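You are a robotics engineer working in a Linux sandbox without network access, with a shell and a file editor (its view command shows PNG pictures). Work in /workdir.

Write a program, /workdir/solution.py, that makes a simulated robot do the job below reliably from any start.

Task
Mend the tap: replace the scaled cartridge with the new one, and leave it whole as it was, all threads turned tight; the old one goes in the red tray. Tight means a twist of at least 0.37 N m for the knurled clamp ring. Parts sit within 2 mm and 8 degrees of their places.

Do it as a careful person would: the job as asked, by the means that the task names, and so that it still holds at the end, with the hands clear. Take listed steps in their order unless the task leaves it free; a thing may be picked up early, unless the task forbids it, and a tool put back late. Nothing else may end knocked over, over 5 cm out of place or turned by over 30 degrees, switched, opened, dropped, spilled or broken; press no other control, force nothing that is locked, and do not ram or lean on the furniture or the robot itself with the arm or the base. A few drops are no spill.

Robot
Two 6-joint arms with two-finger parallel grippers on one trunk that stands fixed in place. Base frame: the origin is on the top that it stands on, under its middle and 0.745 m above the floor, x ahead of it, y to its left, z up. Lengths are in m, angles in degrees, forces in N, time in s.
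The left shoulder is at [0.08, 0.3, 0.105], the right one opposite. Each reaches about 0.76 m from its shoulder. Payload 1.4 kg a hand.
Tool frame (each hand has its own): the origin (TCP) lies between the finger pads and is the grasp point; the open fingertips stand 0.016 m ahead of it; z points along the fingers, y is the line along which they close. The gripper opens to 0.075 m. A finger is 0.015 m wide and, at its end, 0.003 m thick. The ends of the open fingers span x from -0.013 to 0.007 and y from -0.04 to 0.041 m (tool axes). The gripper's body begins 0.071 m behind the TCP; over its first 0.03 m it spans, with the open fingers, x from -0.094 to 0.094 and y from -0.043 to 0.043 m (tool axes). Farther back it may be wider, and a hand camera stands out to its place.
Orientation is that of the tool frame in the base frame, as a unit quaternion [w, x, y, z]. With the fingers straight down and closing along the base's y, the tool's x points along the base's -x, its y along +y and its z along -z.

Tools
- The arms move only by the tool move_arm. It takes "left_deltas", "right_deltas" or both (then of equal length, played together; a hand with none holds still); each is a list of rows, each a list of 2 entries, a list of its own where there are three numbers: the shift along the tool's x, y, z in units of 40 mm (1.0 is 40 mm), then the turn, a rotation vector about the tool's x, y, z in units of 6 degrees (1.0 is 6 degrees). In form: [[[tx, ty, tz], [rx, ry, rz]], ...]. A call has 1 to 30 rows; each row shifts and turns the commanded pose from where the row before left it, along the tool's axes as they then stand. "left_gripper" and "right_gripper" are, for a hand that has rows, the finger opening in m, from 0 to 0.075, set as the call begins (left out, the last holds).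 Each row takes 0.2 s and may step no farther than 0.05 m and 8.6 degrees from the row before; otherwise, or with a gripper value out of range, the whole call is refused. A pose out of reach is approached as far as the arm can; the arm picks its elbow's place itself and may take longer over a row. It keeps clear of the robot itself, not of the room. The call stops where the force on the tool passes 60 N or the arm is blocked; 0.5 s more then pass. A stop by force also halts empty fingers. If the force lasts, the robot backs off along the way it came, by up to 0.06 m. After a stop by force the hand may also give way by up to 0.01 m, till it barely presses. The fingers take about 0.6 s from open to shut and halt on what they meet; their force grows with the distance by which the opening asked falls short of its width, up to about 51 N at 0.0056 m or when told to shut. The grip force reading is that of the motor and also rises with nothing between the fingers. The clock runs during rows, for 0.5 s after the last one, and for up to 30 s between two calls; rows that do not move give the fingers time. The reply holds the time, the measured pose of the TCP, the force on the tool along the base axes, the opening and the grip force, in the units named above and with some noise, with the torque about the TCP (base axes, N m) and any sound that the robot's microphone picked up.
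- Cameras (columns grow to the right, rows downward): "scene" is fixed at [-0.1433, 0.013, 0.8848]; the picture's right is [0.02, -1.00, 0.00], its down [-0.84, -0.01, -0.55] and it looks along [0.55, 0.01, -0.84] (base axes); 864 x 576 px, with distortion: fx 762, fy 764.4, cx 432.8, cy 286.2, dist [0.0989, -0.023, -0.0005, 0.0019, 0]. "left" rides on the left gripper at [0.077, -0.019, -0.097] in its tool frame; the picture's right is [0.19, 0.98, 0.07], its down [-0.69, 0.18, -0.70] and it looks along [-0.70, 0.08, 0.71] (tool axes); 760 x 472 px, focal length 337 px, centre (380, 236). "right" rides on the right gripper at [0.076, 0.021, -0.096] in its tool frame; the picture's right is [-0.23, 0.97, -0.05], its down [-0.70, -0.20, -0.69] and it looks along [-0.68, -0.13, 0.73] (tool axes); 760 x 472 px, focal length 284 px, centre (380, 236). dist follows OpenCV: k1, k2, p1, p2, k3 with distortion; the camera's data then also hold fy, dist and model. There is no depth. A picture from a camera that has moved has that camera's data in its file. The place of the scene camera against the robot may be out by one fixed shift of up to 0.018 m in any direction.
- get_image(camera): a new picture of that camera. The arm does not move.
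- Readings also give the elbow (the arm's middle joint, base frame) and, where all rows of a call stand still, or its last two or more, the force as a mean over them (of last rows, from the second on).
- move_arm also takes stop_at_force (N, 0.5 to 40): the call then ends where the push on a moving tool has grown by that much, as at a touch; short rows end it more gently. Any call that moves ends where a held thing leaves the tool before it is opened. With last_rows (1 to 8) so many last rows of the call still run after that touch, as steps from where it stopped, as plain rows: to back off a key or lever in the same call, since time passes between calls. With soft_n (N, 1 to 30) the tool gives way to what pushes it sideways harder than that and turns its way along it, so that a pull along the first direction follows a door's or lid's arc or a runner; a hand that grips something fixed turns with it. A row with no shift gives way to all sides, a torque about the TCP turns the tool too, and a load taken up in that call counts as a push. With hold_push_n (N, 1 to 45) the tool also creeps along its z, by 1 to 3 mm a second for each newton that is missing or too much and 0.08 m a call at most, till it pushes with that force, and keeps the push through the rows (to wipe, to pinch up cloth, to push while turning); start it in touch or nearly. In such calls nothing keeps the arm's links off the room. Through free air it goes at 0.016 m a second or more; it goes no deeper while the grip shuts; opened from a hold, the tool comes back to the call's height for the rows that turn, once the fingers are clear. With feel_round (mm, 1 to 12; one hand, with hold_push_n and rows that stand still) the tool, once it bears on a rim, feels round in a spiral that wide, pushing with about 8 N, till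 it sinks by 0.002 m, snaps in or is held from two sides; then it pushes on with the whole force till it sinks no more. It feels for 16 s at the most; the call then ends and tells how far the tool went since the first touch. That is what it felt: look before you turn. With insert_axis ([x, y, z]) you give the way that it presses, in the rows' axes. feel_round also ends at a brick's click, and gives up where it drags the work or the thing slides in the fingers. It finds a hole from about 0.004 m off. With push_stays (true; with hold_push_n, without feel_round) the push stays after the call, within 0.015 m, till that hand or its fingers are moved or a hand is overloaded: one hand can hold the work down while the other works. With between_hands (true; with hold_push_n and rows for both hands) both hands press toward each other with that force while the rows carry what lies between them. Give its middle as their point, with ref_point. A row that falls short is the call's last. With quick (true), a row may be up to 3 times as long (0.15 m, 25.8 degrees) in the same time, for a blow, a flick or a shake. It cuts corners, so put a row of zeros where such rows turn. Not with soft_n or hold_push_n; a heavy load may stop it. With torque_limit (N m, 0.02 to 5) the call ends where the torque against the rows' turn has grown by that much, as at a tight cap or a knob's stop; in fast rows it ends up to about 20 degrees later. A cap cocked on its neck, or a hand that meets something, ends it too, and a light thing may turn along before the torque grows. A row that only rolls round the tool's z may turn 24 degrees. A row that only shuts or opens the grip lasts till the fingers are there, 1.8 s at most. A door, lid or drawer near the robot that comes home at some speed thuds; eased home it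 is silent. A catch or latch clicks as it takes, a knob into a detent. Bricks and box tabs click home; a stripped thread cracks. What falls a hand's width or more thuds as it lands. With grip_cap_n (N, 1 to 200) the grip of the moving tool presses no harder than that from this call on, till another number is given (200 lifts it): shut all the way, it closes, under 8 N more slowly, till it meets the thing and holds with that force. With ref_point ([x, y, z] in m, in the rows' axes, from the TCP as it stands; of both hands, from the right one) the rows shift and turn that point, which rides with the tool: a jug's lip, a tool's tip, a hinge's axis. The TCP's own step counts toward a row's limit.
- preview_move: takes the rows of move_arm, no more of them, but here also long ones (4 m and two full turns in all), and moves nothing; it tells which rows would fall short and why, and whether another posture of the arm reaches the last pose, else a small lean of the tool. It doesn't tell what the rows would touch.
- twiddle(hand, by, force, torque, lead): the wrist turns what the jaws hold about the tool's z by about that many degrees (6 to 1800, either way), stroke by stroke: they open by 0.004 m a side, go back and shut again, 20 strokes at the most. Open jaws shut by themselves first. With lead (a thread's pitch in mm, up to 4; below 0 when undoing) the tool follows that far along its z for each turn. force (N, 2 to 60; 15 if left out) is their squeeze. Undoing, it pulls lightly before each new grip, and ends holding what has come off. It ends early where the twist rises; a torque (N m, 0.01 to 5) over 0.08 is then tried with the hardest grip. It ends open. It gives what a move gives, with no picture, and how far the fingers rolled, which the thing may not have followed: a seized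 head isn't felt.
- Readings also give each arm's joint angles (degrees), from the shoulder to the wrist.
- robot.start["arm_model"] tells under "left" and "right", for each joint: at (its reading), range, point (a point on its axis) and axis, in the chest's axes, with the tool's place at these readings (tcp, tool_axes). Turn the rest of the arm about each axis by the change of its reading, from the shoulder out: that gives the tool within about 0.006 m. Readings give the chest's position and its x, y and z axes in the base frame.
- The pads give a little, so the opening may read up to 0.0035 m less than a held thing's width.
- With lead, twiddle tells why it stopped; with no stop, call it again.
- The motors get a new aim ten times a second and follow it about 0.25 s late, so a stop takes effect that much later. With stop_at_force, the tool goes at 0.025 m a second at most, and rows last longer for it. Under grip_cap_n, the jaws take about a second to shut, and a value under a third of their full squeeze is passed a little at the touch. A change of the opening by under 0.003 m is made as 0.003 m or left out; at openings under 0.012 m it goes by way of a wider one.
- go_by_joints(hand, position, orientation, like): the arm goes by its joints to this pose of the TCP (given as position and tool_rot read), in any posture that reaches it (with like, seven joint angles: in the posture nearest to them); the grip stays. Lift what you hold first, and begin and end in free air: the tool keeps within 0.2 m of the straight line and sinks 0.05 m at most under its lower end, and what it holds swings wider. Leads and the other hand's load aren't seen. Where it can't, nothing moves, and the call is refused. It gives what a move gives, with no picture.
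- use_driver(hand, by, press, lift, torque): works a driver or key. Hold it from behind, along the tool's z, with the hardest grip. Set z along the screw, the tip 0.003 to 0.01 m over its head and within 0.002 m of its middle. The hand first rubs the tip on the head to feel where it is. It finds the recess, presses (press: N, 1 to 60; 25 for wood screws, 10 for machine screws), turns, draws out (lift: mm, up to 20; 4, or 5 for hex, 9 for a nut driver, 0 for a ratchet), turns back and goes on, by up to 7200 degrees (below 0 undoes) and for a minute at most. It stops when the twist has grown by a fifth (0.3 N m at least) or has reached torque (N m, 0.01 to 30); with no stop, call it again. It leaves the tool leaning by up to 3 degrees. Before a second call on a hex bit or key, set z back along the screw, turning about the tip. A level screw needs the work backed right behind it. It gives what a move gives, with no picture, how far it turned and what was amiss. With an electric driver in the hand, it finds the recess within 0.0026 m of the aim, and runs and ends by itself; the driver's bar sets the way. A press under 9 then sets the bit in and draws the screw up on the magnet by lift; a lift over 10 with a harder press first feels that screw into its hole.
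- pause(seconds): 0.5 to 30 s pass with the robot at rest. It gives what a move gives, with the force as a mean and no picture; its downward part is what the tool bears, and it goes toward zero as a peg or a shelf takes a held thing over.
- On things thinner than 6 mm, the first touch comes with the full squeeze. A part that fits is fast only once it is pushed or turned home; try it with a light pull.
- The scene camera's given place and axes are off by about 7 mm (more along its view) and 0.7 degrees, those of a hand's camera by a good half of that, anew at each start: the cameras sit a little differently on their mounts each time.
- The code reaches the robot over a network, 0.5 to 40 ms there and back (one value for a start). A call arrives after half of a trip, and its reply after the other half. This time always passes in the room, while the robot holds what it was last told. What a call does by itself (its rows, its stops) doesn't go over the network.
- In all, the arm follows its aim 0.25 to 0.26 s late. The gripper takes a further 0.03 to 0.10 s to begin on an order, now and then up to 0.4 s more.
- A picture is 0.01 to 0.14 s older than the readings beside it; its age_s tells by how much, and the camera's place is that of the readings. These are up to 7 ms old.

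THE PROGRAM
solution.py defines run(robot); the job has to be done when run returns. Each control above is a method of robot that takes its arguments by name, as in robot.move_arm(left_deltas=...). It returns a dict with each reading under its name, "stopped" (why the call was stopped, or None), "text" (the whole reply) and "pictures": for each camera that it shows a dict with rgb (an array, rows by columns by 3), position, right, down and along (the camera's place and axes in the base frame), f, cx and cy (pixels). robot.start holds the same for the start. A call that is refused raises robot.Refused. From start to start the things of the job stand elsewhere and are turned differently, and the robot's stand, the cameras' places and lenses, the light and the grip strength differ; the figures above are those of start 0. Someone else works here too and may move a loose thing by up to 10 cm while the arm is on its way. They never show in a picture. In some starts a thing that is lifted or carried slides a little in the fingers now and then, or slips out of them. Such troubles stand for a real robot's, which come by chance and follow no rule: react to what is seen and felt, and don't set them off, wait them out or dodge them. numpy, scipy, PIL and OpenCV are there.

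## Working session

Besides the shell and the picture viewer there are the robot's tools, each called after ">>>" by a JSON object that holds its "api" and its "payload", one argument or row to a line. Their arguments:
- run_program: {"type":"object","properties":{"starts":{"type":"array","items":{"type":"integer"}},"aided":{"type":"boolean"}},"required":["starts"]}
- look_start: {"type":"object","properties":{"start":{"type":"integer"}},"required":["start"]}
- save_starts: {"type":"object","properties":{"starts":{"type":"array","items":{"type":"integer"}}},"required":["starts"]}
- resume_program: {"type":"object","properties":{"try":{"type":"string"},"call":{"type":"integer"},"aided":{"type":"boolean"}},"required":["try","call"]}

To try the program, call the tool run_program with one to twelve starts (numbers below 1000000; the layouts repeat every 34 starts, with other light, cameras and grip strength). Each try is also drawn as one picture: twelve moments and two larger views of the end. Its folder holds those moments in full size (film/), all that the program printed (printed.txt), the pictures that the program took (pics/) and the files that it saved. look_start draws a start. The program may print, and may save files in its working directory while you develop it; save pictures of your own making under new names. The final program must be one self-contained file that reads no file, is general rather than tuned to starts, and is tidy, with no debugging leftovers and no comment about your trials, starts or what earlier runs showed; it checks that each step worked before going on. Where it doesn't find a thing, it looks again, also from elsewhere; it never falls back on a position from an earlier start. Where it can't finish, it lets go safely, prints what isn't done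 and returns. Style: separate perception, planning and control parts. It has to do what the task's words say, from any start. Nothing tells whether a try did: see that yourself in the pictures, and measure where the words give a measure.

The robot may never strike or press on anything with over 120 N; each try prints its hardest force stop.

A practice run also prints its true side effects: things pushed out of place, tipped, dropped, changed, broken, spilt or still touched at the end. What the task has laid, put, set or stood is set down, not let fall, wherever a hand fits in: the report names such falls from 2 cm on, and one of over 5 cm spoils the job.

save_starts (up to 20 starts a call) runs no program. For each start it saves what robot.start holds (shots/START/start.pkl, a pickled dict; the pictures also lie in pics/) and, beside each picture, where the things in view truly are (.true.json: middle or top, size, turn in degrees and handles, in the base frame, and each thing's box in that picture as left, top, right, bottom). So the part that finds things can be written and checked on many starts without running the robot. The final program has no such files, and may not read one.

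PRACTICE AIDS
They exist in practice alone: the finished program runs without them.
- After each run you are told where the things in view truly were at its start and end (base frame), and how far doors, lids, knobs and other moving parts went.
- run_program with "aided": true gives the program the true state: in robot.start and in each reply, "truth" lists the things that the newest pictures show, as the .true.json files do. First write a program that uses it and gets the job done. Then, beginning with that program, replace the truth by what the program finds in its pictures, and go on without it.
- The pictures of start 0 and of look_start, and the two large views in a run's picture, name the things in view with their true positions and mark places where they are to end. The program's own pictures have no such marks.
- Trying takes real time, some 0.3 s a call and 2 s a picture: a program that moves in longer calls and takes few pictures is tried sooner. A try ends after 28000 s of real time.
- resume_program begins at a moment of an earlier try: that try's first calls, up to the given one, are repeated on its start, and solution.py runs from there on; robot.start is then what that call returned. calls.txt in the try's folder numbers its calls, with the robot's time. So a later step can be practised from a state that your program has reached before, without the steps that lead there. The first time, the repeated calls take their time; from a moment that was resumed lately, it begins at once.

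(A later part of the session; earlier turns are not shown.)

View /workdir/runs/064_start66/film.png

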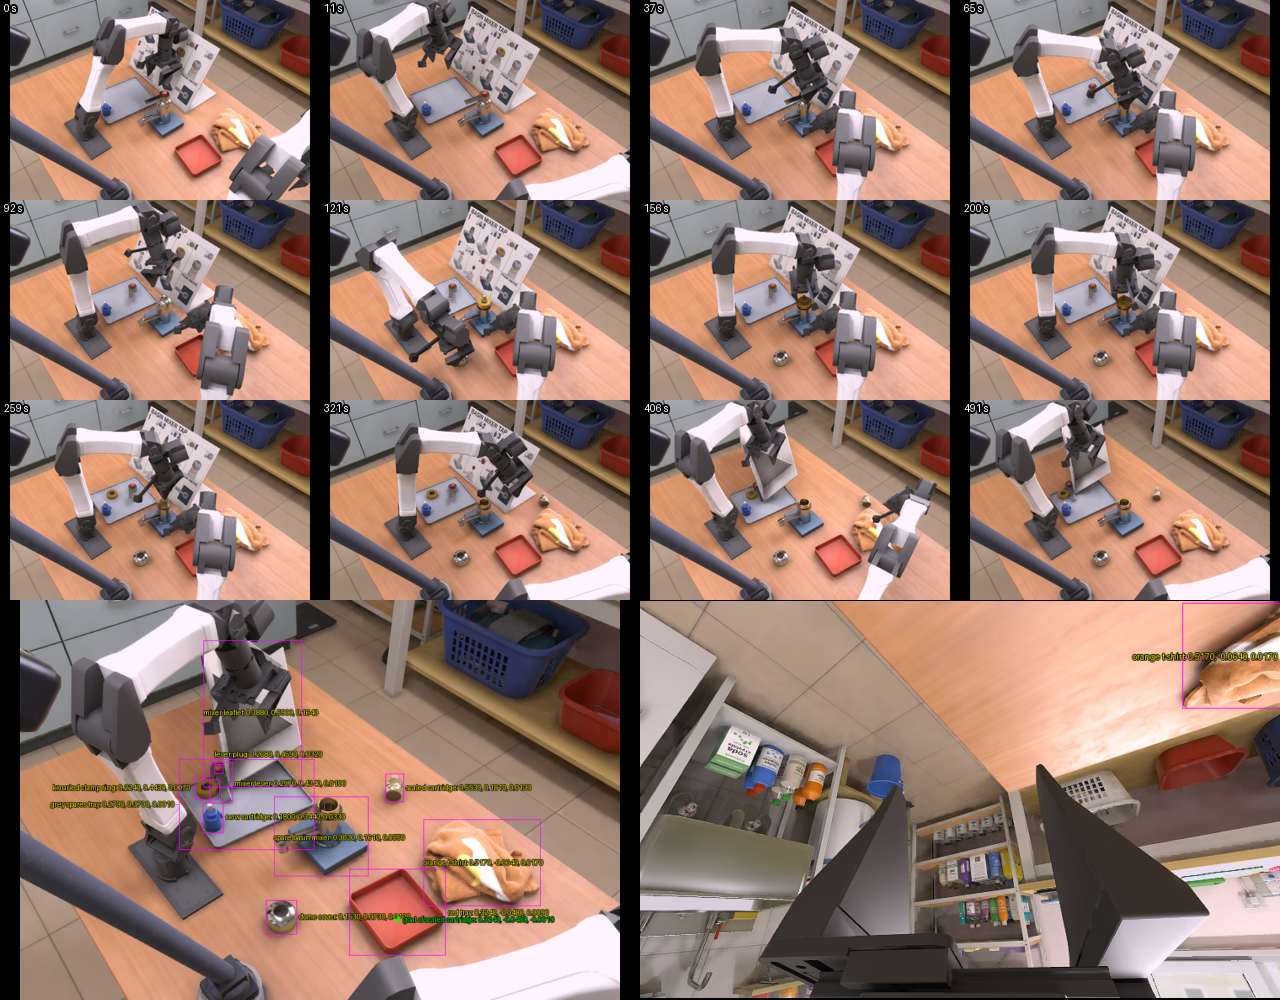

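```bash
cd /workdir; cat tools/s.sh; W=170 tools/s.sh 064_start66 150 260 | grep -v '\. move' | head -120
```

```text
#!/bin/bash
# s.sh RUN FROM TO [grep]
awk -v a=${2:-0} -v b=${3:-99999} '$1>=a && $1<=b' /workdir/runs/$1/say.txt | grep -E -- "${4:-.}" | sed -E "s/ +/ /g; s/\{'grip_cap_n': 200, /{/; s/'(left|right)_gripper': ([0-9.]{1,5})[0-9]*/\2/; s/^ ?([0-9]+) [0-9]+ /\1 /; s/-0\.0 /0 /g; s/ 0\.0 / 0 /g; s/\. move //; s/ True / /" | cut -c1-${W:-170}
150 l 1 [252.7 427.3 25.8] w48.6 g54 F [2 1 -1] Tz0.01 
151 l 1 {0.069} [253.0 427.8 26.0] w68.8 g0 F [2 0 -0] Tz0.01 
152 l 3 [253.8 427.3 47.7] w68.8 g0 F [0 0 -2] Tz0.00 
153 l 3 {0.075} [247.3 409.1 70.9] w74.9 g0 F [-0 1 -2] Tz-0.05 
154 see l clamp ring 0.63/0.63 n218 d[0.7 1.8 1.0 0.2 0.2 -0.1] err[-18 9 -0 0]
154 >attempt discard old cartridge
154 >discard old cartridge
154 >take_off old cartridge
154 >hold_tap
155 r 1 [335.7 106.8 22.5] w0.0 g40 F [-1 1 23] Tz0.03 
155 bear miss [-2.2 -3.8 -8.0 -1.6 0.3 -0.2] 
155 >is_on_thread old cartridge
155 >grasp left old cartridge grip_to_remove
156 l 11 {0.075} [306.6 153.6 203.7] w74.9 g0 F [1 -0 3] Tz0.04 
157 see l tap 0.61/0.61 n701 d[1.1 1.1 0.2 0.2 0.1 -1.1] err[-10 8 0 2]
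158 l 1 [305.7 152.4 201.3] w74.9 g0 F [0 -0 1] Tz-0.02 
159 l 4 {0.033} [329.5 151.3 170.8] w33.4 g0 F [-2 -0 -2] Tz0.05 
160 see l tap 0.60/0.60 n670 d[-1.2 0.6 -0.1 0.1 0.2 0.1] err[-10 8 0 2]
161 l 2 [328.8 151.3 156.3] w33.4 g0 F [3 -2 2] Tz0.06 
162 l 1 [329.7 150.1 156.3] w33.4 g0 F [-1 1 -2] Tz0.03 
162 >close_on left old cartridge _
163 l 1 {0.0} [330.0 149.8 155.5] w8.0 g54 F [-1 1 -1] Tz0.07 
163 >pull_off old cartridge
164 l 2 [330.9 150.5 156.2] w8.0 g54 F [-1 -0 -3] Tz0.08 
164 bear [0 0 4] miss [0.9 0.7 0.7 0 -0.1 -0.0] ontap[-0.3 1.0 0.7 0.1 0 -0.3]
165 l 1 [330.5 149.4 156.7] w8.0 g55 F [-1 -0 -6] Tz0.04 
165 bear [0 0 7] miss [0.5 -0.4 0.5 0 -0.1 -0.0] ontap[0.7 0.7 1.2 0.1 0 -0.3]
166 l 2 [331.2 150.8 160.0] w8.0 g54 F [1 -1 -5] Tz0.01 
166 bear [0 0 10] miss [1.3 0.8 3.3 -0.1 -0.3 0.2] ontap[-0.4 1.6 4.4 0.3 -0.1 -0.1]
167 l 1 [330.9 149.9 164.6] w8.0 g54 F [1 -1 -5] Tz0.06 
167 bear [0 0 12] miss [1.1 -0.2 4.6 -0.2 -0.6 0.0] ontap[0.6 1.7 9.0 0.6 -0.2 -0.2]
168 l 1 [330.8 150.6 173.9] w8.0 g54 F [0 -0 -3] Tz0.01 
168 bear [0 0 13] miss [1.2 0.2 9.4 -0.4 -0.8 0.1] ontap[0.1 2.0 18.3 0.8 -0.4 -0.1]
169 l 2 [330.7 150.8 185.5] w8.0 g54 F [-2 1 -5] Tz-0.01 
169 bear [0 0 14] miss [1.2 0.3 11.8 -0.5 -1.2 -0.0] ontap[0.1 2.4 29.9 1.2 -0.4 -0.2]
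170 l 2 [343.2 143.2 212.2] w8.0 g54 F [-0 0 -1] Tz-0.03 
170 !! TEST DROP old cartridge ['take_off', 'pull_off']
171 l 2 {0.075} [347.2 142.0 216.2] w74.9 g0 F [0 0 1] Tz-0.03 
172 l 1 {0.0} [347.6 141.9 216.7] w0.0 g38 F [-1 0 -0] Tz0.02 
173 . go_b l 0 [347.5 141.9 216.6] w0.0 g39 F [0 1 -1] Tz0.00 
174 . go_b r 0 [337.7 111.3 31.0] w0.0 g42 F [-1 -1 1] Tz-0.01 
174 bear [0 0 13] miss [15.2 -7.5 32.9 -3.8 -7.5 0.0] 
174 !! TROUBLE Dropped the old cartridge slipped out of the fingers
174 >recover _
174 >get_clear
174 >rest right left
175 r 1 [338.5 110.6 31.4] w0.0 g41 F [-0 -0 -0] Tz0.02 
176 r 5 [336.6 74.1 77.1] w0.0 g42 F [1 1 0] Tz-0.04 
177 r 14 {0.075} [293.8 -388.6 202.7] w74.9 g0 F [2 -1 2] Tz0.02 
178 l 7 {0.075} [310.0 378.2 203.4] w74.9 g0 F [-1 -1 1] Tz-0.02 
178 >seek old cartridge _ 0.25
178 >inspect old cartridge
178 >rest right
179 l 8 {0.075} [331.0 168.3 188.2] w74.9 g0 F [-3 1 -2] Tz0.03 
180 see l tap 0.63/0.63 n480 d[0.9 -0.5 0.4 0 0 -0.2] err[-10 8 0 2]
180 see l grey tray 0.92/0.92 n63 d[-0.3 0.3 -0.1 0 0.0 0.0] err[-16 8 -0 2]
180 see l red tray 0.89/0.89 n141 d[0 0.3 -0.5 0 0 -0.0] err[-5 9 -1 2]
180 see l new cartridge None n0 d[0 0 0.0 0 0 0.0] err[-17 8 -1 89]
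180 see l clamp ring None n0 d[0.0 0 0.0 0 0 0.0] 
180 see l dome None n0 d[0.0 0 0 0 0 0.0] err[-13 -0 0 -0]
180 see l lever None n0 d[0 0 0.0 0 0 0.0] err[-17 10 0 1]
180 see l leaflet 0.69/0.69 n239 d[0.8 -0.2 0.4 0 0.0 -0.1] err[-13 17 1 1]
181 l 14 {0.075} [327.6 177.0 156.1] w74.9 g0 F [2 -1 2] Tz-0.03 
182 see l tap 0.61/0.61 n657 d[-1.1 2.0 0.1 0.3 0.2 0.1] err[-10 9 0 2]
182 see l grey tray 0.86/0.87 n265 d[-0.5 0.3 -0.4 0 0.1 0.0] err[-17 8 -0 2]
182 see l red tray None n0 d[0.0 0 0 0 0 -0.0] err[-5 10 -1 2]
182 see l new cartridge 0.66/0.66 n320 d[1.2 0.3 -1.4 0 0 1.2] err[-18 8 -1 90]
182 see l clamp ring 0.72/0.72 n52 d[-0.3 0 -0.1 0 0 0.0] err[-18 9 -0 0]
182 see l dome None n0 d[0 0 0.0 0 0.0 -0.0] err[-13 -0 -0 -0]
182 see l lever 0.66/0.66 n285 d[-0.1 1.2 0.1 0 -0.1 -0.1] err[-17 10 -0 1]
182 see l leaflet 0.73/0.61 n168 d[0.3 0 1.3 0.1 0 -0.1] err[-13 17 1 1]
182 >rest right left
183 l 9 {0.075} [309.5 379.5 204.9] w74.9 g0 F [3 1 2] Tz0.05 
184 see s tap 0.66/0.66 n858 d[-1.0 0.6 -0.8 0.1 0 0.0] err[-10 8 0 2]
184 see s grey tray 0.92/0.92 n284 d[0 0.1 0 0.0 0 0.0] err[-17 8 -0 2]
184 see s red tray 0.74/0.74 n242 d[-0.5 0 -0.1 0 0 -0.0] err[-5 9 -1 2]
184 see s new cartridge 0.57/0.60 n289 d[-0.2 -1.0 -0.8 0 0 -0.4] err[-18 8 -1 90]
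184 see s clamp ring 0.75/0.75 n218 d[-0.2 -0.7 0.3 0 0 0.1] err[-18 8 -0 0]
184 see s dome 0.63/0.63 n213 d[-0.9 1.3 1.6 -0.2 -0.1 0.1] err[-12 1 0 0]
184 see s lever 0.63/0.63 n297 d[-0.1 0 0.2 0 0.0 0.0] err[-17 10 -0 1]
184 see s leaflet 0.63/0.63 n661 d[0.4 -0.2 0.7 0.1 0 -0.0] err[-13 17 1 1]
184 search scene old cartridge 0.27 [462 135 13 -28 69 123]
184 >rest right left
185 l 8 {0.075} [193.2 150.0 214.0] w74.9 g0 F [0 -1 3] Tz0.06 
186 see l tap 0.55/0.55 n796 d[0.8 4.4 1.4 0.6 0 -0.2] err[-10 8 0 2]
186 see l grey tray 0.86/0.86 n229 d[-0.4 1.6 -0.7 0 0.2 0.2] err[-17 8 -0 2]
186 see l red tray 0.77/0.77 n135 d[0.2 0.2 -0.4 0 -0.1 -0.2] err[-5 9 -1 2]
186 see l new cartridge 0.59/0.59 n276 d[-0.6 -1.1 -0.4 -0.1 -0.1 -1.3] err[-18 8 -1 89]
186 see l clamp ring 0.75/0.75 n219 d[-1.2 -0.8 -0.6 -0.1 0 0.2] err[-18 9 -1 0]
186 see l dome None n0 d[0.0 0 0 0 0 -0.0] err[-12 1 0 -0]
186 see l lever 0.54/0.55 n286 d[-0.8 0.6 -0.9 -0.1 0.1 0.2] err[-16 11 -0 1]
186 see l leaflet 0.63/0.63 n331 d[0.3 -0.2 0.3 0 0 -0.1] err[-12 16 2 1]
186 search left old cartridge 0.39 [520 95 46 121 46 70]
186 see l old cartridge 0.62/0.62 n144 d[-0.1 0.1 -10.6 -0.2 0.2 -0.4] err[-106 16 64 -21]
186 >inspect old cartridge
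186 >rest right
187 l 10 {0.075} [497.4 61.1 118.3] w74.9 g0 F [-2 1 1] Tz0.00 
188 see l tap None n0 d[0.0 0 0.0 0 0 -0.0] err[-9 8 0 2]
188 see l grey tray 0.72/0.73 n70 d[0.3 -0.2 0.1 0 0 -0.0] err[-16 8 -0 2]
188 see l red tray None n0 d[0.0 0 0.0 0 0 0.0] err[-5 8 -1 2]
188 see l new cartridge None n0 d[0.0 0 0 0.0 0 0.0] err[-17 7 -1 89]
188 see l clamp ring None n0 d[0.0 0 0.0 0 0 0.0] err[-18 9 -0 -0]
188 see l dome None n0 d[0 0 0.0 0 0.0 -0.0] err[-11 1 0 -0]
188 see l lever None n0 d[0.0 0 0.0 0 0 -0.0] err[-16 11 -0 1]
188 see l leaflet 0.58/0.58 n355 d[-0.1 -2.0 1.2 0 0.0 0.2] err[-12 16 2 1]
188 search left old cartridge 0.14 [525 89 31 -10 118 29]
189 l 8 {0.075} [439.5 116.6 158.3] w74.9 g0 F [4 -3 2] Tz0.07 
190 see l tap None n0 d[0.0 0 0 0 0 -0.0] err[-9 8 0 2]
190 see l grey tray None n0 d[0.0 0 0 0 0 -0.0] err[-16 8 -0 2]
190 see l red tray None n0 d[0.0 0 0 0 0 0.0] err[-5 8 -1 2]
190 see l new cartridge None n0 d[0 0 0.0 0 0 -0.0] err[-17 7 -1 89]
190 see l clamp ring None n0 d[0.0 0 0 0.0 0 0.0] err[-18 9 -0 -0]
190 see l dome None n0 d[0.0 0 0.0 0 0 -0.0] err[-11 1 0 -0]
190 see l lever None n0 d[0.0 0 0.0 0 0 0.0] err[-16 10 -1 1]
190 see l leaflet 0.78/0.78 n152 d[1.0 0 1.9 0.2 -0.1 -0.1] err[-12 16 2 1]
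190 search left old cartridge 0.18 [579 83 -19 -11 30 141]
191 see s tap 0.64/0.64 n835 d[-0.5 0.2 -0.5 0 0.0 -0.0] err[-9 8 0 2]
191 see s grey tray 0.92/0.92 n267 d[0 0 0.0 0 0.0 -0.0] err[-16 8 -0 2]
191 see s red tray 0.74/0.74 n242 d[-0.4 0 -0.1 0 0 -0.0] err[-5 8 -1 1]
191 see s new cartridge 0.58/0.58 n291 d[-0.1 -0.4 -0.5 0 0 -0.1] err[-17 7 -1 88]
```

```bash
cd /workdir && W=150 tools/s.sh 064_start66 192 232 | grep -vE 'see . (tap|grey|red|new|clamp|dome|lever)|>rest' | head -90; sed -n 95,190p src/d_models.py
```

```text
192 l 6 {0.075} [488.1 41.7 131.4] w74.9 g0 F [-1 1 0] Tz-0.01 
193 see l leaflet 0.68/0.68 n222 d[1.1 -1.0 0.5 0 -0.1 0.0] err[-13 15 2 1]
193 search left old cartridge 0.42 [583 76 18 74 105 53]
193 see l old cartridge 0.50/0.50 n139 d[-0.5 1.1 -7.7 -1.3 0.1 -2.0] err[-39 -6 37 -48]
194 l 3 {0.075} [504.2 16.1 128.3] w74.9 g0 F [-3 4 -2] Tz-0.07 
195 see l leaflet 0.57/0.57 n372 d[6.3 5.8 1.1 0.8 -0.6 -0.5] err[-12 15 3 1]
195 search left old cartridge 0.36 [568 63 26 111 87 87]
195 see l old cartridge 0.47/0.48 n123 d[-0.1 0 0.4 0.4 0.4 0.0] err[-48 -18 39 17]
196 l 6 {0.075} [488.0 63.7 136.3] w74.9 g0 F [4 -2 2] Tz0.01 
197 see l leaflet 0.81/0.80 n108 d[-2.1 -0.9 2.2 0.1 0.2 0.3] err[-12 15 3 1]
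197 search left old cartridge 0.52 [593 73 8 0 99 73]
197 see l old cartridge 0.57/0.53 n205 d[0 0 0 0 0 -1.2] err[-24 -7 22 -42]
198 l 6 {0.075} [516.3 28.3 127.9] w74.9 g0 F [-5 6 -2] Tz-0.02 
199 see l leaflet 0.56/0.56 n377 d[5.7 3.8 -0.1 0.6 -0.5 -0.5] err[-12 15 3 1]
199 search left old cartridge 0.31 [570 65 26 51 120 56]
199 see l old cartridge 0.34/0.39 n138 d[0.8 -4.8 4.6 3.3 -2.2 4.0] err[-45 -16 34 -42]
199 >discard old cartridge
199 >take_off old cartridge
199 >pick_up old cartridge _ grip_to_remove
199 >taker_of old cartridge _
200 l 12 {0.075} [310.2 380.9 206.1] w74.9 g0 F [1 0 1] Tz0.04 
200 >grasp left old cartridge grip_anyhow
200 ?? tight route left [156 -5 9]
201 l 17 {0.075} [565.6 33.5 75.4] w74.9 g0 F [-4 2 -1] Tz0.03 
202 see l old cartridge 0.31/0.58 n84 d[-8.9 6.4 9.5 0.3 -0.9 1.7] err[-31 -18 35 -42]
203 l 2 {0.075} [577.1 36.0 64.0] w74.9 g0 F [-3 3 -1] Tz0.00 
204 see l old cartridge 0.46/0.54 n172 d[1.0 -0.9 1.7 -0.1 0.9 -0.2] err[-31 -18 35 -41]
205 l 1 [580.3 37.6 69.4] w74.9 g0 F [4 -3 1] Tz-0.02 
206 l 4 {0.061} [607.5 46.3 43.0] w61.2 g0 F [-3 0 0] Tz0.04 
207 see l old cartridge 0.31/0.45 n161 d[-3.5 0.4 6.9 -3.0 0.3 -0.8] err[-24 -18 33 -40]
208 l 2 [610.8 47.0 22.5] w60.8 g0 F [4 -2 3] Tz-0.04 
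209 l 1 [611.5 46.8 22.4] w61.2 g0 F [1 -1 1] Tz-0.01 
209 >close_on left old cartridge _
210 l 1 {0.0} [612.5 45.7 22.7] w43.7 g54 F [3 -1 2] Tz-0.02 
211 l 1 {0.056} [611.7 45.5 21.8] w55.9 g0 F [-8 5 -0] Tz-0.06 
211 !! TROUBLE Missing the old cartridge is not where it was
211 >recover _
211 >get_clear
212 l 3 [611.1 43.8 51.4] w55.9 g0 F [5 -2 0] Tz-0.01 
212 ?? tight route left [25 -8 155]
213 l 15 {0.075} [307.0 377.4 206.2] w74.9 g0 F [3 -1 2] Tz0.11 
213 >seek old cartridge _ 0.25
214 see s leaflet False 0.09/0.12 n670 d[0.0 0 0.0 0 0 0.0] err[177 -145 5 26]
214 search scene old cartridge 0.44 [586 58 19 6 99 75]
214 see s old cartridge 0.49/0.50 n209 d[2.7 -5.8 6.1 -0.4 -0.2 -0.7] err[-29 -11 27 -37]
214 >inspect old cartridge
215 l 14 {0.075} [508.3 42.6 131.4] w74.9 g0 F [6 -3 2] Tz-0.03 
216 see l leaflet False 0.10/0.10 n216 d[0.0 0 0.0 0 0 -0.0] err[42 -68 3 26]
216 search left old cartridge 0.52 [593 64 10 2 98 70]
216 see l old cartridge 0.57/0.57 n191 d[0 -0.4 0.4 -0.1 0.1 2.0] err[-27 -8 24 -42]
217 l 1 {0.075} [510.1 47.9 124.1] w74.9 g0 F [2 -2 1] Tz0.02 
218 see l leaflet False 0.14/0.11 n174 d[0.0 0 0 0.0 0 0.0] err[42 -68 3 26]
218 search left old cartridge 0.53 [595 66 11 1 98 69]
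218 see l old cartridge 0.60/0.60 n191 d[0.0 0.1 -0.1 0 0 0.0] err[-26 -6 25 -44]
218 >discard old cartridge
218 >take_off old cartridge
218 >pick_up old cartridge _ grip_to_remove
218 >taker_of old cartridge _
219 l 14 {0.075} [316.2 378.0 211.1] w74.9 g0 F [2 -1 1] Tz0.03 
219 >shove old cartridge
220 r 16 {0.0} [632.9 -10.0 43.2] w0.0 g41 F [-3 -1 -1] Tz-0.03 
221 see r old cartridge 0.53/0.53 n141 d[-0.7 3.1 -2.0 0 1.0 -0.1] err[-27 -7 27 -44]
222 r 2 [632.3 3.7 37.9] w0.0 g42 F [5 1 0] Tz0.05 
223 r 1 [631.1 5.0 33.0] w0.0 g42 F [-3 -1 0] Tz0.01 
224 r 3 [631.3 25.1 10.8] w0.0 g42 F [-2 -1 -0] Tz0.05 
225 r 29 [582.2 120.5 9.0] w0.0 g42 F [-2 -2 0] Tz-0.01 
226 r 4 [581.1 89.0 36.7] w0.0 g42 F [-3 -1 -0] Tz-0.04 
226 >seek old cartridge _ 0.15
227 r 17 {0.075} [295.0 -389.2 197.7] w74.9 g0 F [3 -1 3] Tz-0.02 
228 see s leaflet False 0.11/0.12 n666 d[0.0 0 0.0 0 0 0.0] err[152 -191 4 31]
228 search scene old cartridge 0.42 [537 131 19 79 119 75]
228 see s old cartridge 0.39/0.47 n147 d[0.3 -0.6 4.2 8.2 -3.2 6.7] err[-39 -11 26 18]
228 >inspect old cartridge
229 l 11 {0.075} [462.8 83.8 115.1] w74.9 g0 F [2 -1 1] Tz-0.02 
230 see l leaflet False 0.07/0.11 n351 d[0.0 0 0.0 0 0 0.0] err[61 -135 4 33]
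230 search left old cartridge 0.40 [525 132 24 77 104 81]
230 see l old cartridge 0.30/0.51 n122 d[0.0 0.1 -0.1 0.2 -0.1 0.0] err[-53 -12 33 2]
231 l 3 {0.075} [463.8 57.9 132.1] w74.9 g0 F [-3 3 -3] Tz-0.02 
232 see l leaflet False 0.07/0.17 n319 d[0.0 0 0 0 0 0.0] err[60 -135 3 33]
232 search left old cartridge 0.55 [546 139 12 55 97 103]
232 see l old cartridge 0.60/0.61 n165 d[0.0 0 0.0 0.1 -0.2 -1.7] err[-32 -5 21 9]
    def __init__(self, *looks, seat, travel, lift, tips, width, push, lies, makeshift, righting, crown=None,
                 directions=range(0, 360, 10), square=False, roll_axis=None, hooks=(), lumps=()):
        super().__init__(*looks)
        self.seat, self.travel, self.lift, self.tips, self.width = np.array([seat, travel, lift, tips, width]) * MM
        self.push, self.crown, self.directions, self.square = push, crown, np.array(directions) * DEG, square
        self.lies, self.makeshift, self.righting, self.roll_axis = lies, makeshift, righting * DEG, roll_axis
        self.hooks = hooks
        self.lumps = [(np.array(point) * MM, radius * MM) for point, radius in lumps] or [(self.middle, self.size)]

    def attitudes(self):
        result = []
        for pitch, roll in [(0, 0), *self.lies]:
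            lie = turn(x=pitch * DEG) @ turn(y=roll * DEG)
            count = 30 if self.period else 1 + round(17 * np.sin(tilt(lie)))
            result += [turn(z=2 * np.pi * k / count) @ lie for k in range(count)]
        return result

    def perches(self, angle):
        """Poses in which it may hang on the tap, on its way in or hooked over the stem, and their slack in mm."""
        result = [(shift(z=self.seat + rise) @ turn(z=angle), 1 + 2 * (rise / self.travel) ** 2)
                  for rise in np.arange(0, self.travel + 5 * MM, 5 * MM)]
        for side, (lean, aside, height) in itertools.product(range(0, 360, 30), self.hooks):
            result.append((turn(z=side * DEG) @ shift(aside * MM, 0, height * MM) @ turn(y=lean * DEG)
                           @ turn(z=angle - side * DEG) @ pose(-self.middle), 3))
        return result

    def squared(self, direction):
        """The direction of a grip once the fingers have turned the part to lie flat against them."""
        return direction - self.square * wrap(direction, np.pi / 2)

    def grip(self, direction, lean):
        """The tool's pose in the part's frame."""
        return turn(z=direction) @ shift(0.5 * MM, 0, self.tips) @ leaning(0, lean) @ inverse(FINGERTIP)


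def grips_at(frame, width, directions=range(0, 360, 12), leans=range(-180, 180, 6), cost=0.0):
    """Tool poses with the fingertips at the origin of a frame, how wide the thing is there, and what they cost."""
    leaned = np.array([leaning(0, lean * DEG) @ inverse(FINGERTIP) for lean in leans])
    return np.vstack([frame @ turn(z=direction * DEG) @ leaned for direction in directions]), width * MM, cost


def cartridge(name, colour):
    solids = [Lathe([(0, 0), (17.6, 0), (17.6, 36.1), (12, 36.1), (12, 47.3), (0, 47.9)], colour=colour),
              box((-4.55, 4.55), (-4.55, 4.55), (47.9, 67.6), spacing=1.0),
              box((-3.3, 3.3), (-21.1, -17.2), (22.5, 34), colour=colour, spacing=1.0)]
    return Part(name, solids, [(colour, 20, (0, 0, 25))], 360,
                seat=86, travel=34.1, lift=34.1, tips=55.5, width=8.3, push=(20, 40), square=True,
                directions=[flat + askew for flat in range(0, 360, 90) for askew in (0, -15, 15)],
                lies=[(25, 0), (68, 0), (90, 0), (112, 0)], makeshift=[grips_at(shift(z=22 * MM), 36)], righting=22,
                hooks=[(13, 4, 141), (27, 8, 137), (42, 11, 136), (58, 13, 134), (75, 14, 133)])


PLATE_TOP = 20.4 * MM
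THREAD_LENGTH, THREAD_LEAD = 4.5 * MM, 1.5 * MM / (2 * np.pi)
HANDLE = shift(0, -52 * MM, 24.9 * MM) @ turn(x=-8.8 * DEG)
HANDLE_GRIPS = [grips_at(HANDLE @ turn(y=side * 90 * DEG), width, (90, 270), range(-6, 46, 6))
                for side, width in enumerate((17.8, 4.9, 17.8, 4.9))]
HUB_GRIPS = grips_at(shift(z=7 * MM), 37, [side + askew for side in (0, 180) for askew in range(-36, 37, 12)],
                     range(-126, -53, 6), cost=30.0)
ANY_TILT = [(angle, 0) for angle in range(30, 181, 30)]

TAP = Model("tap", [box((-65, 65), (-55, 55), (-0.5, 20.4), colour="blue", spacing=2.5),
                    Lathe([(0, 20.4), (30.8, 20.4), (30.8, 22), (28.1, 25), (28.1, 104), (0, 104)]),
                    Lathe([(18.35, 104), (21.1, 104), (21.1, 120.1), (18.35, 120.1)]).smooth_at(0),
                    rod((0, -20, 57.6), (0, -106, 79.1), 10.2),
                    rod((0, -106, 79.1), (0, -118.5, 77.6), 10.2),
                    rod((0, -106, 79), (0, -106.1, 56), 9, weight=0)], [("blue", 60, (0, 0, 15))], 360)
GREY_TRAY = Tray("grey tray", "blue", 100, 120, 12)
RED_TRAY = Tray("red tray", "red", 65, 65, 28)
LEAFLET = Leaflet()
OLD_CARTRIDGE = cartridge("old cartridge", None)
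NEW_CARTRIDGE = cartridge("new cartridge", "blue")
RING = Part("clamp ring",
            [Lathe([(21.3, 0), (24.9, 0), (24.9, 16.4), (12.6, 16.4), (12.6, 11.2), (21.3, 11.2)]).smooth_at(5)],
            [("brass", 25, (0, 0, 10)), (None, 25, (0, 0, 10))], 0,
            seat=110, travel=12.3, lift=44, tips=6.5, width=49, push=(4, 4),
            lies=ANY_TILT, makeshift=[grips_at(shift(z=8 * MM), 49)], righting=42,
            hooks=[(20, 7, 133), (40, 12, 138)])
DOME = Part("dome",
            [Lathe([(26, 0), (28.05, 0), (28.05, 23.3), (25.2, 28.3), (19, 31.5), (13.2, 33), (13.2, 31), (26, 24)])
             .smooth_at(7)],
            [(None, 28, (0, 0, 18))], 0,
            seat=104, travel=23.4, lift=50, tips=8.5, width=55.4, push=(20, 20), crown=(31.5, 34),
            lies=ANY_TILT, makeshift=[grips_at(shift(z=13 * MM), 55.4)], righting=42,
            hooks=[(20, 7, 139), (39, 14, 137)])
LEVER = Part("lever",
             [Lathe([(0, 0), (19.07, 0), (19.07, 23.4), (0, 23.4)]),
              Loft([(17, -8.9, 8.9, 17, 21.9), (85.8, -8.9, 8.9, 27.7, 32.5)], turn(x=90 * DEG)),
              Lathe([(0, 23.4), (8.8, 23.4), (8.8, 32.7), (5.3, 34.7), (0, 34.7)], colour="red")],
             [(None, 30, (0, -20, 18)), ("red", 9, (0, 0, 30))], 360,
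             seat=140.5, travel=13.4, lift=13.4, tips=8.5, width=37, push=(20, 20), crown=(23.4, 25),
             directions=(70, 80, 90, 100, 110),
             lies=[(20, 0), (-18, 0), (-36, 0), (2, 180), (-18, 180), (-36, 180),
                   (0, 35), (0, -35), (7, 90), (7, -90), (-36, 90), (-36, -90), (8, 138), (8, -138)],
             makeshift=[*HANDLE_GRIPS, HUB_GRIPS], righting=40, roll_axis=(0, 1, 0),
             lumps=[((0, 0, 12), 20), ((0, -76, 28.5), 3)])
```

```bash
cd /workdir && cat tools/c244.py; sed -n 120,160p tools/debug.py; grep -l "tight route" runs/0[3-6]*/say.txt | while read f; do echo $f $(grep "tight route" $f | sed -E 's/.*tight route//' | tr -d '\n'); done | tail -50
```

```text
__name__='x'
exec(open('/workdir/tools/u.py').read())
def pic(run,n):
    d=json.load(open(f'/workdir/runs/{run}/pics/{n}.json')); d['rgb']=cv2.imread(f'/workdir/runs/{run}/pics/{n}.png')[...,::-1].copy(); return d
def rest(w,p):
    for h in w.hands: h.joints=h.readings_for(p.rest(h))[0][0]; h.opening=OPEN; h.correct(np.zeros(12))
def parts(p,hand,joints,opening,ignore):
    middles, radii = hand.balls(joints, opening); trunk, wrist = len(hand.bulk.trunk), hand.bulk.first_of_hand - 2
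    r=hand.balls(joints - hand.offsets, opening)[0]
    D=(length(r[:, :trunk, None] - r[:, None, wrist:]) - radii[:trunk, None] - radii[wrist:])
    G=p.gap(middles[:, trunk:], ignore) - radii[trunk:]; T=p.world.from_trunk(middles[:, trunk:]) - radii[trunk:]
    return [('self %.0f %s'%(d.min()*1000,tuple(int(x) for x in np.unravel_index(d.argmin(),d.shape))),'gap %.0f b%d'%(g.min()*1000,g.argmin()+trunk-wrist),'trunk %.0f'%(t.min()*1000)) for d,g,t in zip(D,G,T)]
    except Exception: say('!! CRASH',traceback.format_exc()); print(traceback.format_exc()[-500:])
    dump(); say('END cpu %.0f'%(time.process_time()-t0))

_route=Planner.route
def route(self,hand,target,opening=None):
    way=_route(self,hand,target,opening); c=self.clearance(hand,way,opening,travelling=True)*1000
    if c.min()<min(c[0],c[-1],14)-4: say('?? tight route',hand.side,f1([c[0],c.min(),c[-1]],0))
    return way
Planner.route=route
runs/049_start48/say.txt left [36 9 21]
runs/053_start52/say.txt left [20 -9 27]
runs/064_start66/say.txt left [156 -5 9] left [25 -8 155]
```

```bash
cd /workdir && for s in 69 71; do echo == $s; grep -nE "TROUBLE|TEST DROP|REFUSED|tight" runs/064_start$s/say.txt | sed -E 's/ +/ /g' | cut -c1-150; done; cat src/i_control.py
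```

```text
== 69
108: 53 67 !! TEST DROP dome ['take_off', 'pull_off']
113: 57 71 !! TROUBLE Dropped the dome slipped out of the fingers
174: 84 116 !! TEST DROP dome ['park', 'set_down']
179: 88 120 !! TROUBLE Stopped test drop
389: 203 310 !! TROUBLE Stopped a pose was out of reach
411: 213 326 !! TROUBLE Stopped a pose was out of reach
476: 233 386 !! TROUBLE Stopped a pose was out of reach
499: 243 404 !! TROUBLE Stopped a pose was out of reach
519: 251 413 !! TROUBLE Stopped a pose was out of reach
700: 337 553 !! TEST DROP clamp ring ['line_up', 'travel']
705: 341 557 !! TROUBLE Dropped the clamp ring slipped out of the fingers
== 71
201: 108 178 !! TEST DROP clamp ring ['set_down', 'travel']
206: 112 182 !! TROUBLE Dropped the clamp ring slipped out of the fingers
422: 215 335 !! TEST DROP clamp ring ['park', 'set_down']
427: 219 339 !! TROUBLE Dropped the clamp ring slipped out of the fingers
642: 327 527 !! TROUBLE Missing the dome is not where it was
776: 386 623 !! TEST DROP lever ['line_up', 'travel']
781: 390 626 !! TROUBLE Dropped the lever slipped out of the fingers
853: 420 695 !! TROUBLE Unreachable a pose is out of reach
897: 442 725 !! TROUBLE Unreachable a pose is out of reach
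943: 465 757 !! TROUBLE Unreachable a pose is out of reach


# ======================================================================================
# Control of one arm, whose joints are springs with friction
# ======================================================================================

FAST, NEAR, SLOW, CREEP = (0.042, 8.2 * DEG), (0.016, 6 * DEG), (0.004, 2 * DEG), (0.001, 1 * DEG)


class Stopped(Trouble):
    """A hand's move ended before its last row."""

    def __init__(self, hand, reason):
        super().__init__(reason)
        self.hand = hand


class Dropped(Trouble):
    """What the hand held has left it."""

    def __init__(self, thing):
        super().__init__("the " + thing.name + " slipped out of the fingers")
        self.thing = thing


class Arm:
    """Moves an arm along joint readings. A pace is the longest shift and turn of one row."""
    STIFFNESS = np.array([80.0, 80.0, 80.0, 10.0, 10.0, 10.0])
    FRICTION = np.array([0.1, 0.24, 0.27, 0.22, 0.1, 0.15]) * DEG
    LONGEST_LEAD = 0.2

    def __init__(self, robot, world, hand, both):
        self.robot, self.world, self.hand, self.side, self.chain = robot, world, hand, hand.side, hand.chain
        self.aim, self.sag, self.way = hand.joints, np.zeros(6), np.zeros(6)
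        self.reply, self.both, self.heard = robot.start, both, ""

    def take(self, reply):
        for arm in self.both:
            arm.reply = reply
            arm.hand.read(reply)
            arm.heard += "".join(line for line in reply["text"].splitlines() if line.startswith("heard"))

    def holds(self, part):
        return abs(self.hand.opening - part.width) < 3.5 * MM and self.is_gripping()

    def is_gripping(self):
        return self.hand.opening > 1 * MM and self.reply[self.side + "_finger_force"] > 3

    def regain(self):
        """After a stop it is not known what the arm is told, so it is told to stay where it is."""
        self.aim = self.hand.joints
        try:
            self.take(self.robot.go_by_joints(hand=self.side, position=list(self.reply[self.side + "_position"]),
                                              orientation=list(self.reply[self.side + "_tool_rot"]),
                                              like=list(self.reply[self.side + "_joint angles"])))
        except self.robot.Refused:
            pass

    def send(self, aims, opening=None, **options):
        """Plays one row to each aim."""
        poses = self.chain.forward(np.vstack([self.aim, aims]))
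        rows = [[(step[:3] / 0.04).tolist(), (step[3:] / (6 * DEG)).tolist()]
                for step in np.round(as_six(inverse(poses[:-1]) @ poses[1:]), 9)]
        if opening is not None:
            options[self.side + "_gripper"] = float(np.clip(opening, 0, OPEN))
        for first in range(0, len(rows), 30):
            self.take(self.robot.move_arm(**{self.side + "_deltas": rows[first:first + 30]}, **options))
            self.aim = aims[:first + 30][-1]
            problem = self.reply["stopped"] or ("out of reach" in self.reply["text"] and "a pose was out of reach")
            for arm in self.both if problem else ():
                arm.regain()
            for held in filter(None, map(self.world.held_by, self.world.hands)):
                if held.parent.opening < max(held.width - 7 * MM, 0.3 * held.width):
                    held.lose()
                    raise Dropped(held)
            if problem:
                raise Stopped(self.hand, str(problem))

    def follow(self, way, lead, pace, **options):
        """Goes along joint readings, with an aim that leads them by so much at the end."""
        way = np.vstack([self.hand.joints, way])

        def rows_needed(joints):
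            poses = self.chain.forward(joints)
            steps = as_six(inverse(poses[:-1]) @ poses[1:])
            rows = np.maximum(length(steps[:, :3]) / pace[0], length(steps[:, 3:]) / pace[1])
            return np.r_[0, np.cumsum(rows + 1e-9)]

        share = rows_needed(way)[:, None] / rows_needed(way)[-1]
        aims = np.clip(way + (1 - share) * (self.aim - way[0]) + share * lead,
                       self.chain.low + 0.3 * DEG, self.chain.high - 0.3 * DEG)
        aims[0] = self.aim
        gone = rows_needed(aims)
        speeds = np.ones(1) if gone[-1] < 0.6 else np.r_[0.7, np.ones(int(np.ceil(max(gone[-1] - 1.1, 0)))), 0.45]
        marks = np.cumsum(speeds) / speeds.sum() * gone[-1]
        self.send(np.array([np.interp(marks, gone, column) for column in aims.T]).T, **options)

    def through(self, targets):
        """The joint readings for a run of true tool poses."""
        joints, short = self.hand.readings_for(targets, self.hand.joints)
        if short.max() > 1 * MM or self.chain.margin(joints[-1]) < -1 * DEG:
            raise Unreachable("a pose is out of reach")
        return joints

    def line(self, *targets):
        """The joint readings along straight lines from where the tool is through the targets."""
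        return self.through([blend(A, B, share) for A, B in zip((self.hand.place, *targets), targets)
                             for share in np.linspace(0.1, 1, 10)])

    def lead_for(self, way):
        """By how much the aim has to lead so that friction stops each joint at the end of the way."""
        gaps = way[-1] - np.vstack([self.hand.joints, way])
        for joint, column in enumerate(gaps.T):
            clear = column[np.abs(column) > min(0.5 * DEG, np.abs(column).max() * 0.9)]
            if len(clear) and abs(clear[-1]) > 0.04 * DEG:
                self.way[joint] = np.sign(clear[-1])
        return self.sag + self.way * self.FRICTION

    def move(self, way, pace, **options):
        """Moves through free air, and learns from where the arm comes to rest."""
        self.follow(way, self.lead_for(way), pace, **options)
        self.sag = np.clip(self.sag + 0.3 * np.clip(way[-1] - self.hand.joints, -0.5 * DEG, 0.5 * DEG), -DEG, DEG)

    def slide(self, target, pace=NEAR, **options):
        self.move(self.line(target), pace, **options)

    def toward(self, target, **options):
        """Goes straight toward a pose, as far as the arm reaches."""
        targets = [blend(self.hand.place, target, share) for share in np.linspace(0.1, 1, 10)]
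        joints, short = self.hand.readings_for(targets, self.hand.joints)
        within = (short < 1 * MM) & (self.chain.margin(joints) > -1 * DEG)
        self.move(np.vstack([self.hand.joints, joints[within]]), NEAR, **options)

    def rise(self, height):
        self.toward(raised(self.hand.place, height))

    def back_off(self):
        """Leaves what the open fingers are round, for a place from which the camera sees it."""
        target = lookout(self.hand.place)
        self.toward(drawn(self.hand.place, 22 * MM))
        self.toward(target, opening=OPEN)

    def is_over(self, target, tolerance):
        return length((target[:3, 3] - self.hand.position)[:2]) < tolerance

    def settle(self, target, tolerance, tries=2):
        """Corrects the hand's place until it is within the tolerance sideways, and twice that in height."""
        for _ in range(tries):
            if length((target[:3, 3] - self.hand.position) * [1, 1, 0.5]) < tolerance:
                return
            self.slide(target)

    def bear(self, way, force=(0, 0, 0), pace=NEAR, twist=0.0, **options):
        """Goes along joint readings and ends up with a force at the fingertips and a twist about the vertical."""
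        tool, slopes = self.chain.slopes(way[-1] + self.hand.offsets)
        wrench = np.r_[force, np.cross(tool[:3, :3] @ FINGERTIP[:3, 3], force) + twist * UP]
        lead = wrench @ slopes / self.STIFFNESS
        lead /= max(length(slopes[:3] @ lead) / self.LONGEST_LEAD, 1)
        self.follow(way, self.lead_for(way) + lead, pace, **options)

    def wind(self, way, limit, force=(0, 0, 0)):
        """Turns along joint readings until the twist has grown by the limit. Tells whether it did."""
        try:
            self.bear(way, force, FAST, torque_limit=limit)
        except Stopped:
            return True
        return False

    def twist(self):
        """The torque about the vertical that the hand puts on what it holds."""
        return -self.reply[self.side + "_wrist_torque"][2]

    def relax(self):
        self.follow([self.hand.joints], self.sag, FAST)

    def fingers(self, opening, force=200):
        self.send([self.aim], opening, grip_cap_n=force)

    def release(self, part):
        """Opens the fingers round a part, after taking off any strain that would make the hand spring away."""
        if np.abs(self.aim - self.hand.joints - self.sag).max() > 0.5 * DEG:
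            self.relax()
        self.fingers(part.width + 0.02)

    def touch_down(self, target, deepest=20 * MM):
        """Lowers the hand to a pose, and on below it, until something stops it. Tells whether something did."""
        for depth in np.arange(4 * MM, deepest, 4 * MM):
            self.bear(self.line(raised(target, -depth)), pace=SLOW)
            if self.hand.position[2] > target[2, 3] - depth + 2.5 * MM:
                return True
        return False
```

```bash
cd /workdir && W=230 tools/s.sh 064_start69 195 215 | grep -vE 'see . (tap|grey|red|new|clamp|dome|lever|leaf)|>rest' | head -40; echo; W=130 tools/s.sh 064_start71 405 445 | grep -vE 'see . (tap|grey|red|new|clamp|dome|old|leaf)|>rest' | head -70
```

```text
195 l 4 {0.075} [273.5 -104.8 117.1] w74.6 g0 F [0 -2 2] Tz0.00 
196 see l old cartridge 0.47/0.47 n358 d[-2.9 -1.0 2.8 0.6 0.2 0.4] err[-3 -8 -3 0]
196 >attempt push_on new cartridge
196 >push_on new cartridge
196 >put_on new cartridge
196 >fetch new cartridge
196 >pick_up new cartridge _ choose_grip
196 >taker_of new cartridge _
196 >grasp left new cartridge choose_grip
196 >find_key new cartridge
197 l 15 {0.075} [168.9 289.4 95.3] w74.6 g0 F [2 -1 2] Tz0.01 
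198 key 80 35.1 next 21.4 true 84
199 l 22 {0.075} [172.6 271.8 109.0] w74.6 g0 F [2 0 2] Tz-0.03 
201 l 3 {0.033} [172.6 271.1 86.9] w33.0 g0 F [1 -0 1] Tz0.00 
202 . go_b l 0 [172.5 271.4 86.8] w33.0 g0 F [-0 0 -1] Tz0.00 
203 . go_b r 0 [309.6 -378.8 203.0] w74.9 g0 F [-0 -1 1] Tz-0.01 
203 !! TROUBLE Stopped a pose was out of reach
203 >recover _
203 >get_clear
204 l 4 [170.5 273.6 121.2] w33.0 g0 F [-1 1 -1] Tz0.01 
205 l 16 {0.075} [283.3 392.2 200.6] w74.9 g0 F [-1 -2 -1] Tz-0.01 
205 >push_on new cartridge
205 >put_on new cartridge
205 >fetch new cartridge
205 >pick_up new cartridge _ choose_grip
205 >taker_of new cartridge _
205 >grasp left new cartridge choose_grip
205 >find_key new cartridge
206 l 6 {0.075} [166.7 290.3 96.2] w74.9 g0 F [-1 -1 -0] Tz0.02 
207 key 80 35.3 next 21.9 true 84
208 l 22 {0.075} [174.9 291.9 109.6] w74.9 g0 F [0 0 -1] Tz0.02 
210 l 1 [173.3 289.8 107.8] w74.9 g0 F [-0 -1 -0] Tz0.02 
211 l 3 {0.033} [173.1 286.2 101.6] w33.3 g0 F [1 1 -0] Tz-0.04 
212 . go_b l 0 [173.1 286.3 101.6] w33.3 g0 F [0 1 -0] Tz-0.08 
213 . go_b r 0 [309.7 -378.7 202.9] w74.9 g0 F [-0 0 0] Tz0.03 
213 !! TROUBLE Stopped a pose was out of reach
213 >recover _
213 >get_clear
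214 l 16 {0.075} [284.6 389.0 198.9] w74.6 g0 F [-1 -0 -2] Tz-0.05 
214 >push_on new cartridge

405 l 1 {0.0} [418.6 245.9 14.7] w37.0 g55 F [-0 -0 2] Tz0.00 
406 l 3 [417.1 246.1 36.4] w37.0 g56 F [-1 -0 -2] Tz0.00 
406 >hold_tap
407 r 13 {0.0} [383.4 27.5 90.7] w0.0 g43 F [-3 -2 -1] Tz0.05 
409 r 6 [388.1 72.4 36.5] w0.0 g42 F [-2 -2 0] Tz0.03 
411 r 6 [392.8 80.0 27.9] w0.0 g42 F [-1 -3 1] Tz0.03 
411 bear miss [2.1 0.1 9.7 0.8 -0.5 0.0] 
412 r 11 [390.8 75.4 19.0] w0.0 g42 F [-1 -3 22] Tz-0.03 
412 bear miss [-2.0 -4.9 -8.8 -1.7 1.0 -0.4] 
412 >line_up lever 0
413 l 8 [391.5 130.1 184.1] w37.0 g55 F [3 -1 3] Tz0.04 
414 see l lever 0.56/0.58 n243 d[-0.1 0.6 0.3 0.4 0.1 0.6] held[3.6 0.1 20.9 -0.1 13.5 -0.0] ontap[-1.0 -1.3 30.2 0.4 -0.1 1.1] TR
415 l 2 [391.9 128.4 171.0] w37.0 g55 F [5 -2 3] Tz0.07 
416 see l lever 0.55/0.53 n242 d[0 0.1 0 0.1 0 -0.0] held[3.6 0.1 20.9 -0.1 13.4 -0.0] ontap[1.0 0.2 16.0 0 0.0 0.1] TRUE[1 0 15 0
417 l 1 [391.4 129.9 169.6] w37.0 g55 F [3 -2 1] Tz0.02 
418 l 1 [391.1 129.8 171.1] w37.0 g55 F [-3 2 -4] Tz0.02 
418 >start_on lever 0
419 l 5 [390.8 130.1 168.8] w37.0 g55 F [-2 1 2] Tz-0.01 
419 bear miss [-0.5 0.7 3.4 -0.1 -0.4 0.1] ontap[-0.6 -0.2 13.8 0.4 -0.1 0.1]
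420 l 4 [390.9 130.4 168.3] w37.0 g55 F [0 -1 8] Tz0.02 
420 bear miss [-0.4 1.0 3.8 -0.2 -0.4 -0.2] ontap[-0.8 -0.1 13.3 0.4 -0.2 -0.2]
420 !! TROUBLE Unreachable a pose is out of reach
420 >recover _
420 >get_clear
420 >hold_tap
421 r 1 [390.5 75.9 19.8] w0.0 g42 F [-1 -1 22] Tz-0.02 
421 bear miss [-2.3 -4.3 -8.0 -1.7 0.8 -0.2] 
421 >pull_off lever
422 l 3 [393.5 129.5 173.0] w37.0 g55 F [-5 2 -4] Tz0.06 
422 bear [0 0 4] miss [2.5 -0.7 4.8 -0.6 -0.7 0.2] ontap[0.5 2.7 18.0 1.1 -0.9 -0.0]
423 l 1 [390.1 130.5 183.9] w37.0 g55 F [-3 2 -3] Tz0.01 
424 see l lever 0.56/0.56 n241 d[0 0 0 0 0 0.0] held[3.6 0.1 20.9 -0.1 13.4 -0.0] ontap[-1.5 -2.9 30.3 0.5 -0.3 -0.2] TRUE[-1 -1 2
425 r 5 [394.9 79.4 28.3] w0.0 g43 F [-3 -1 0] Tz-0.05 
426 r 6 [390.0 44.1 76.4] w0.0 g43 F [2 3 1] Tz-0.07 
427 r 13 {0.075} [292.3 -381.8 198.4] w74.7 g0 F [3 1 2] Tz-0.03 
428 l 9 [291.7 382.6 198.9] w37.0 g55 F [2 1 2] Tz0.03 
428 >push_on lever
428 >put_on lever
428 >fetch lever
428 >pick_up lever _ choose_grip
428 >hold_tap
429 r 13 {0.0} [383.9 29.5 93.7] w0.0 g40 F [2 -0 1] Tz0.02 
431 r 6 [390.8 72.6 35.8] w0.0 g40 F [-6 -3 0] Tz-0.07 
433 r 6 [393.9 78.2 28.0] w0.0 g40 F [-1 -1 2] Tz0.02 
433 bear miss [1.4 0.6 9.5 1.0 -0.6 0.4] 
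434 r 11 [391.8 74.3 18.2] w0.0 g39 F [-1 -0 23] Tz-0.07 
434 bear miss [-2.1 -4.2 -9.7 -1.6 1.0 -0.5] 
434 >line_up lever 0
435 l 9 [391.5 128.3 182.5] w37.0 g55 F [4 -2 2] Tz-0.06 
436 see l lever 0.56/0.58 n242 d[0.0 0 0 0 0 0.0] held[3.6 0.1 20.9 -0.1 13.4 -0.0] ontap[1.2 -0.4 27.6 0.2 -0.5 -0.5] TRUE[1 0 26
437 l 1 [391.7 129.4 169.8] w37.0 g55 F [2 -2 -0] Tz-0.01 
438 see l lever 0.55/0.53 n241 d[0.0 0 0 0 0 -0.0] held[3.6 0.1 20.9 -0.1 13.4 -0.0] ontap[0.2 0 13.5 -0.5 0.2 -0.0] TRUE[-0 0 13 
439 l 1 [392.1 128.9 172.4] w37.0 g55 F [3 -0 0] Tz-0.02 
440 l 1 [391.4 129.8 171.8] w37.0 g55 F [2 -0 1] Tz0.05 
440 >start_on lever 0
441 l 4 [391.2 130.1 169.0] w37.0 g55 F [-0 0 3] Tz0.01 
441 bear miss [0.1 0.6 2.7 -0.1 -0.3 -0.0] ontap[-0.5 0.2 13.1 0.3 -0.1 -0.1]
442 l 4 [390.9 129.7 168.5] w37.0 g55 F [-1 0 7] Tz-0.02 
442 bear miss [-0.3 0.2 3.2 -0.1 -0.4 0.1] ontap[-0.1 -0.1 12.6 0.4 -0.2 0.1]
442 !! TROUBLE Unreachable a pose is out of reach
442 >recover _
442 >get_clear
442 >hold_tap
443 r 1 [392.0 74.9 19.8] w0.0 g40 F [-2 0 22] Tz-0.12 
443 bear miss [-1.9 -3.5 -8.1 -1.5 0.8 -0.5] 
443 >pull_off lever
444 l 3 [391.7 128.8 172.0] w37.0 g55 F [4 -3 1] Tz0.04 
444 bear [0 0 4] miss [0.8 -0.8 3.5 -0.4 -0.7 0.2] ontap[1.1 0.9 16.2 1.1 -0.7 0.2]
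445 l 2 [394.4 128.7 183.0] w37.0 g55 F [0 0 -1] Tz0.04 
445 bear [0 0 6] miss [3.1 -0.6 11.1 -1.0 -2.2 0.0] ontap[1.8 4.1 27.3 2.4 -1.4 0.0]
```

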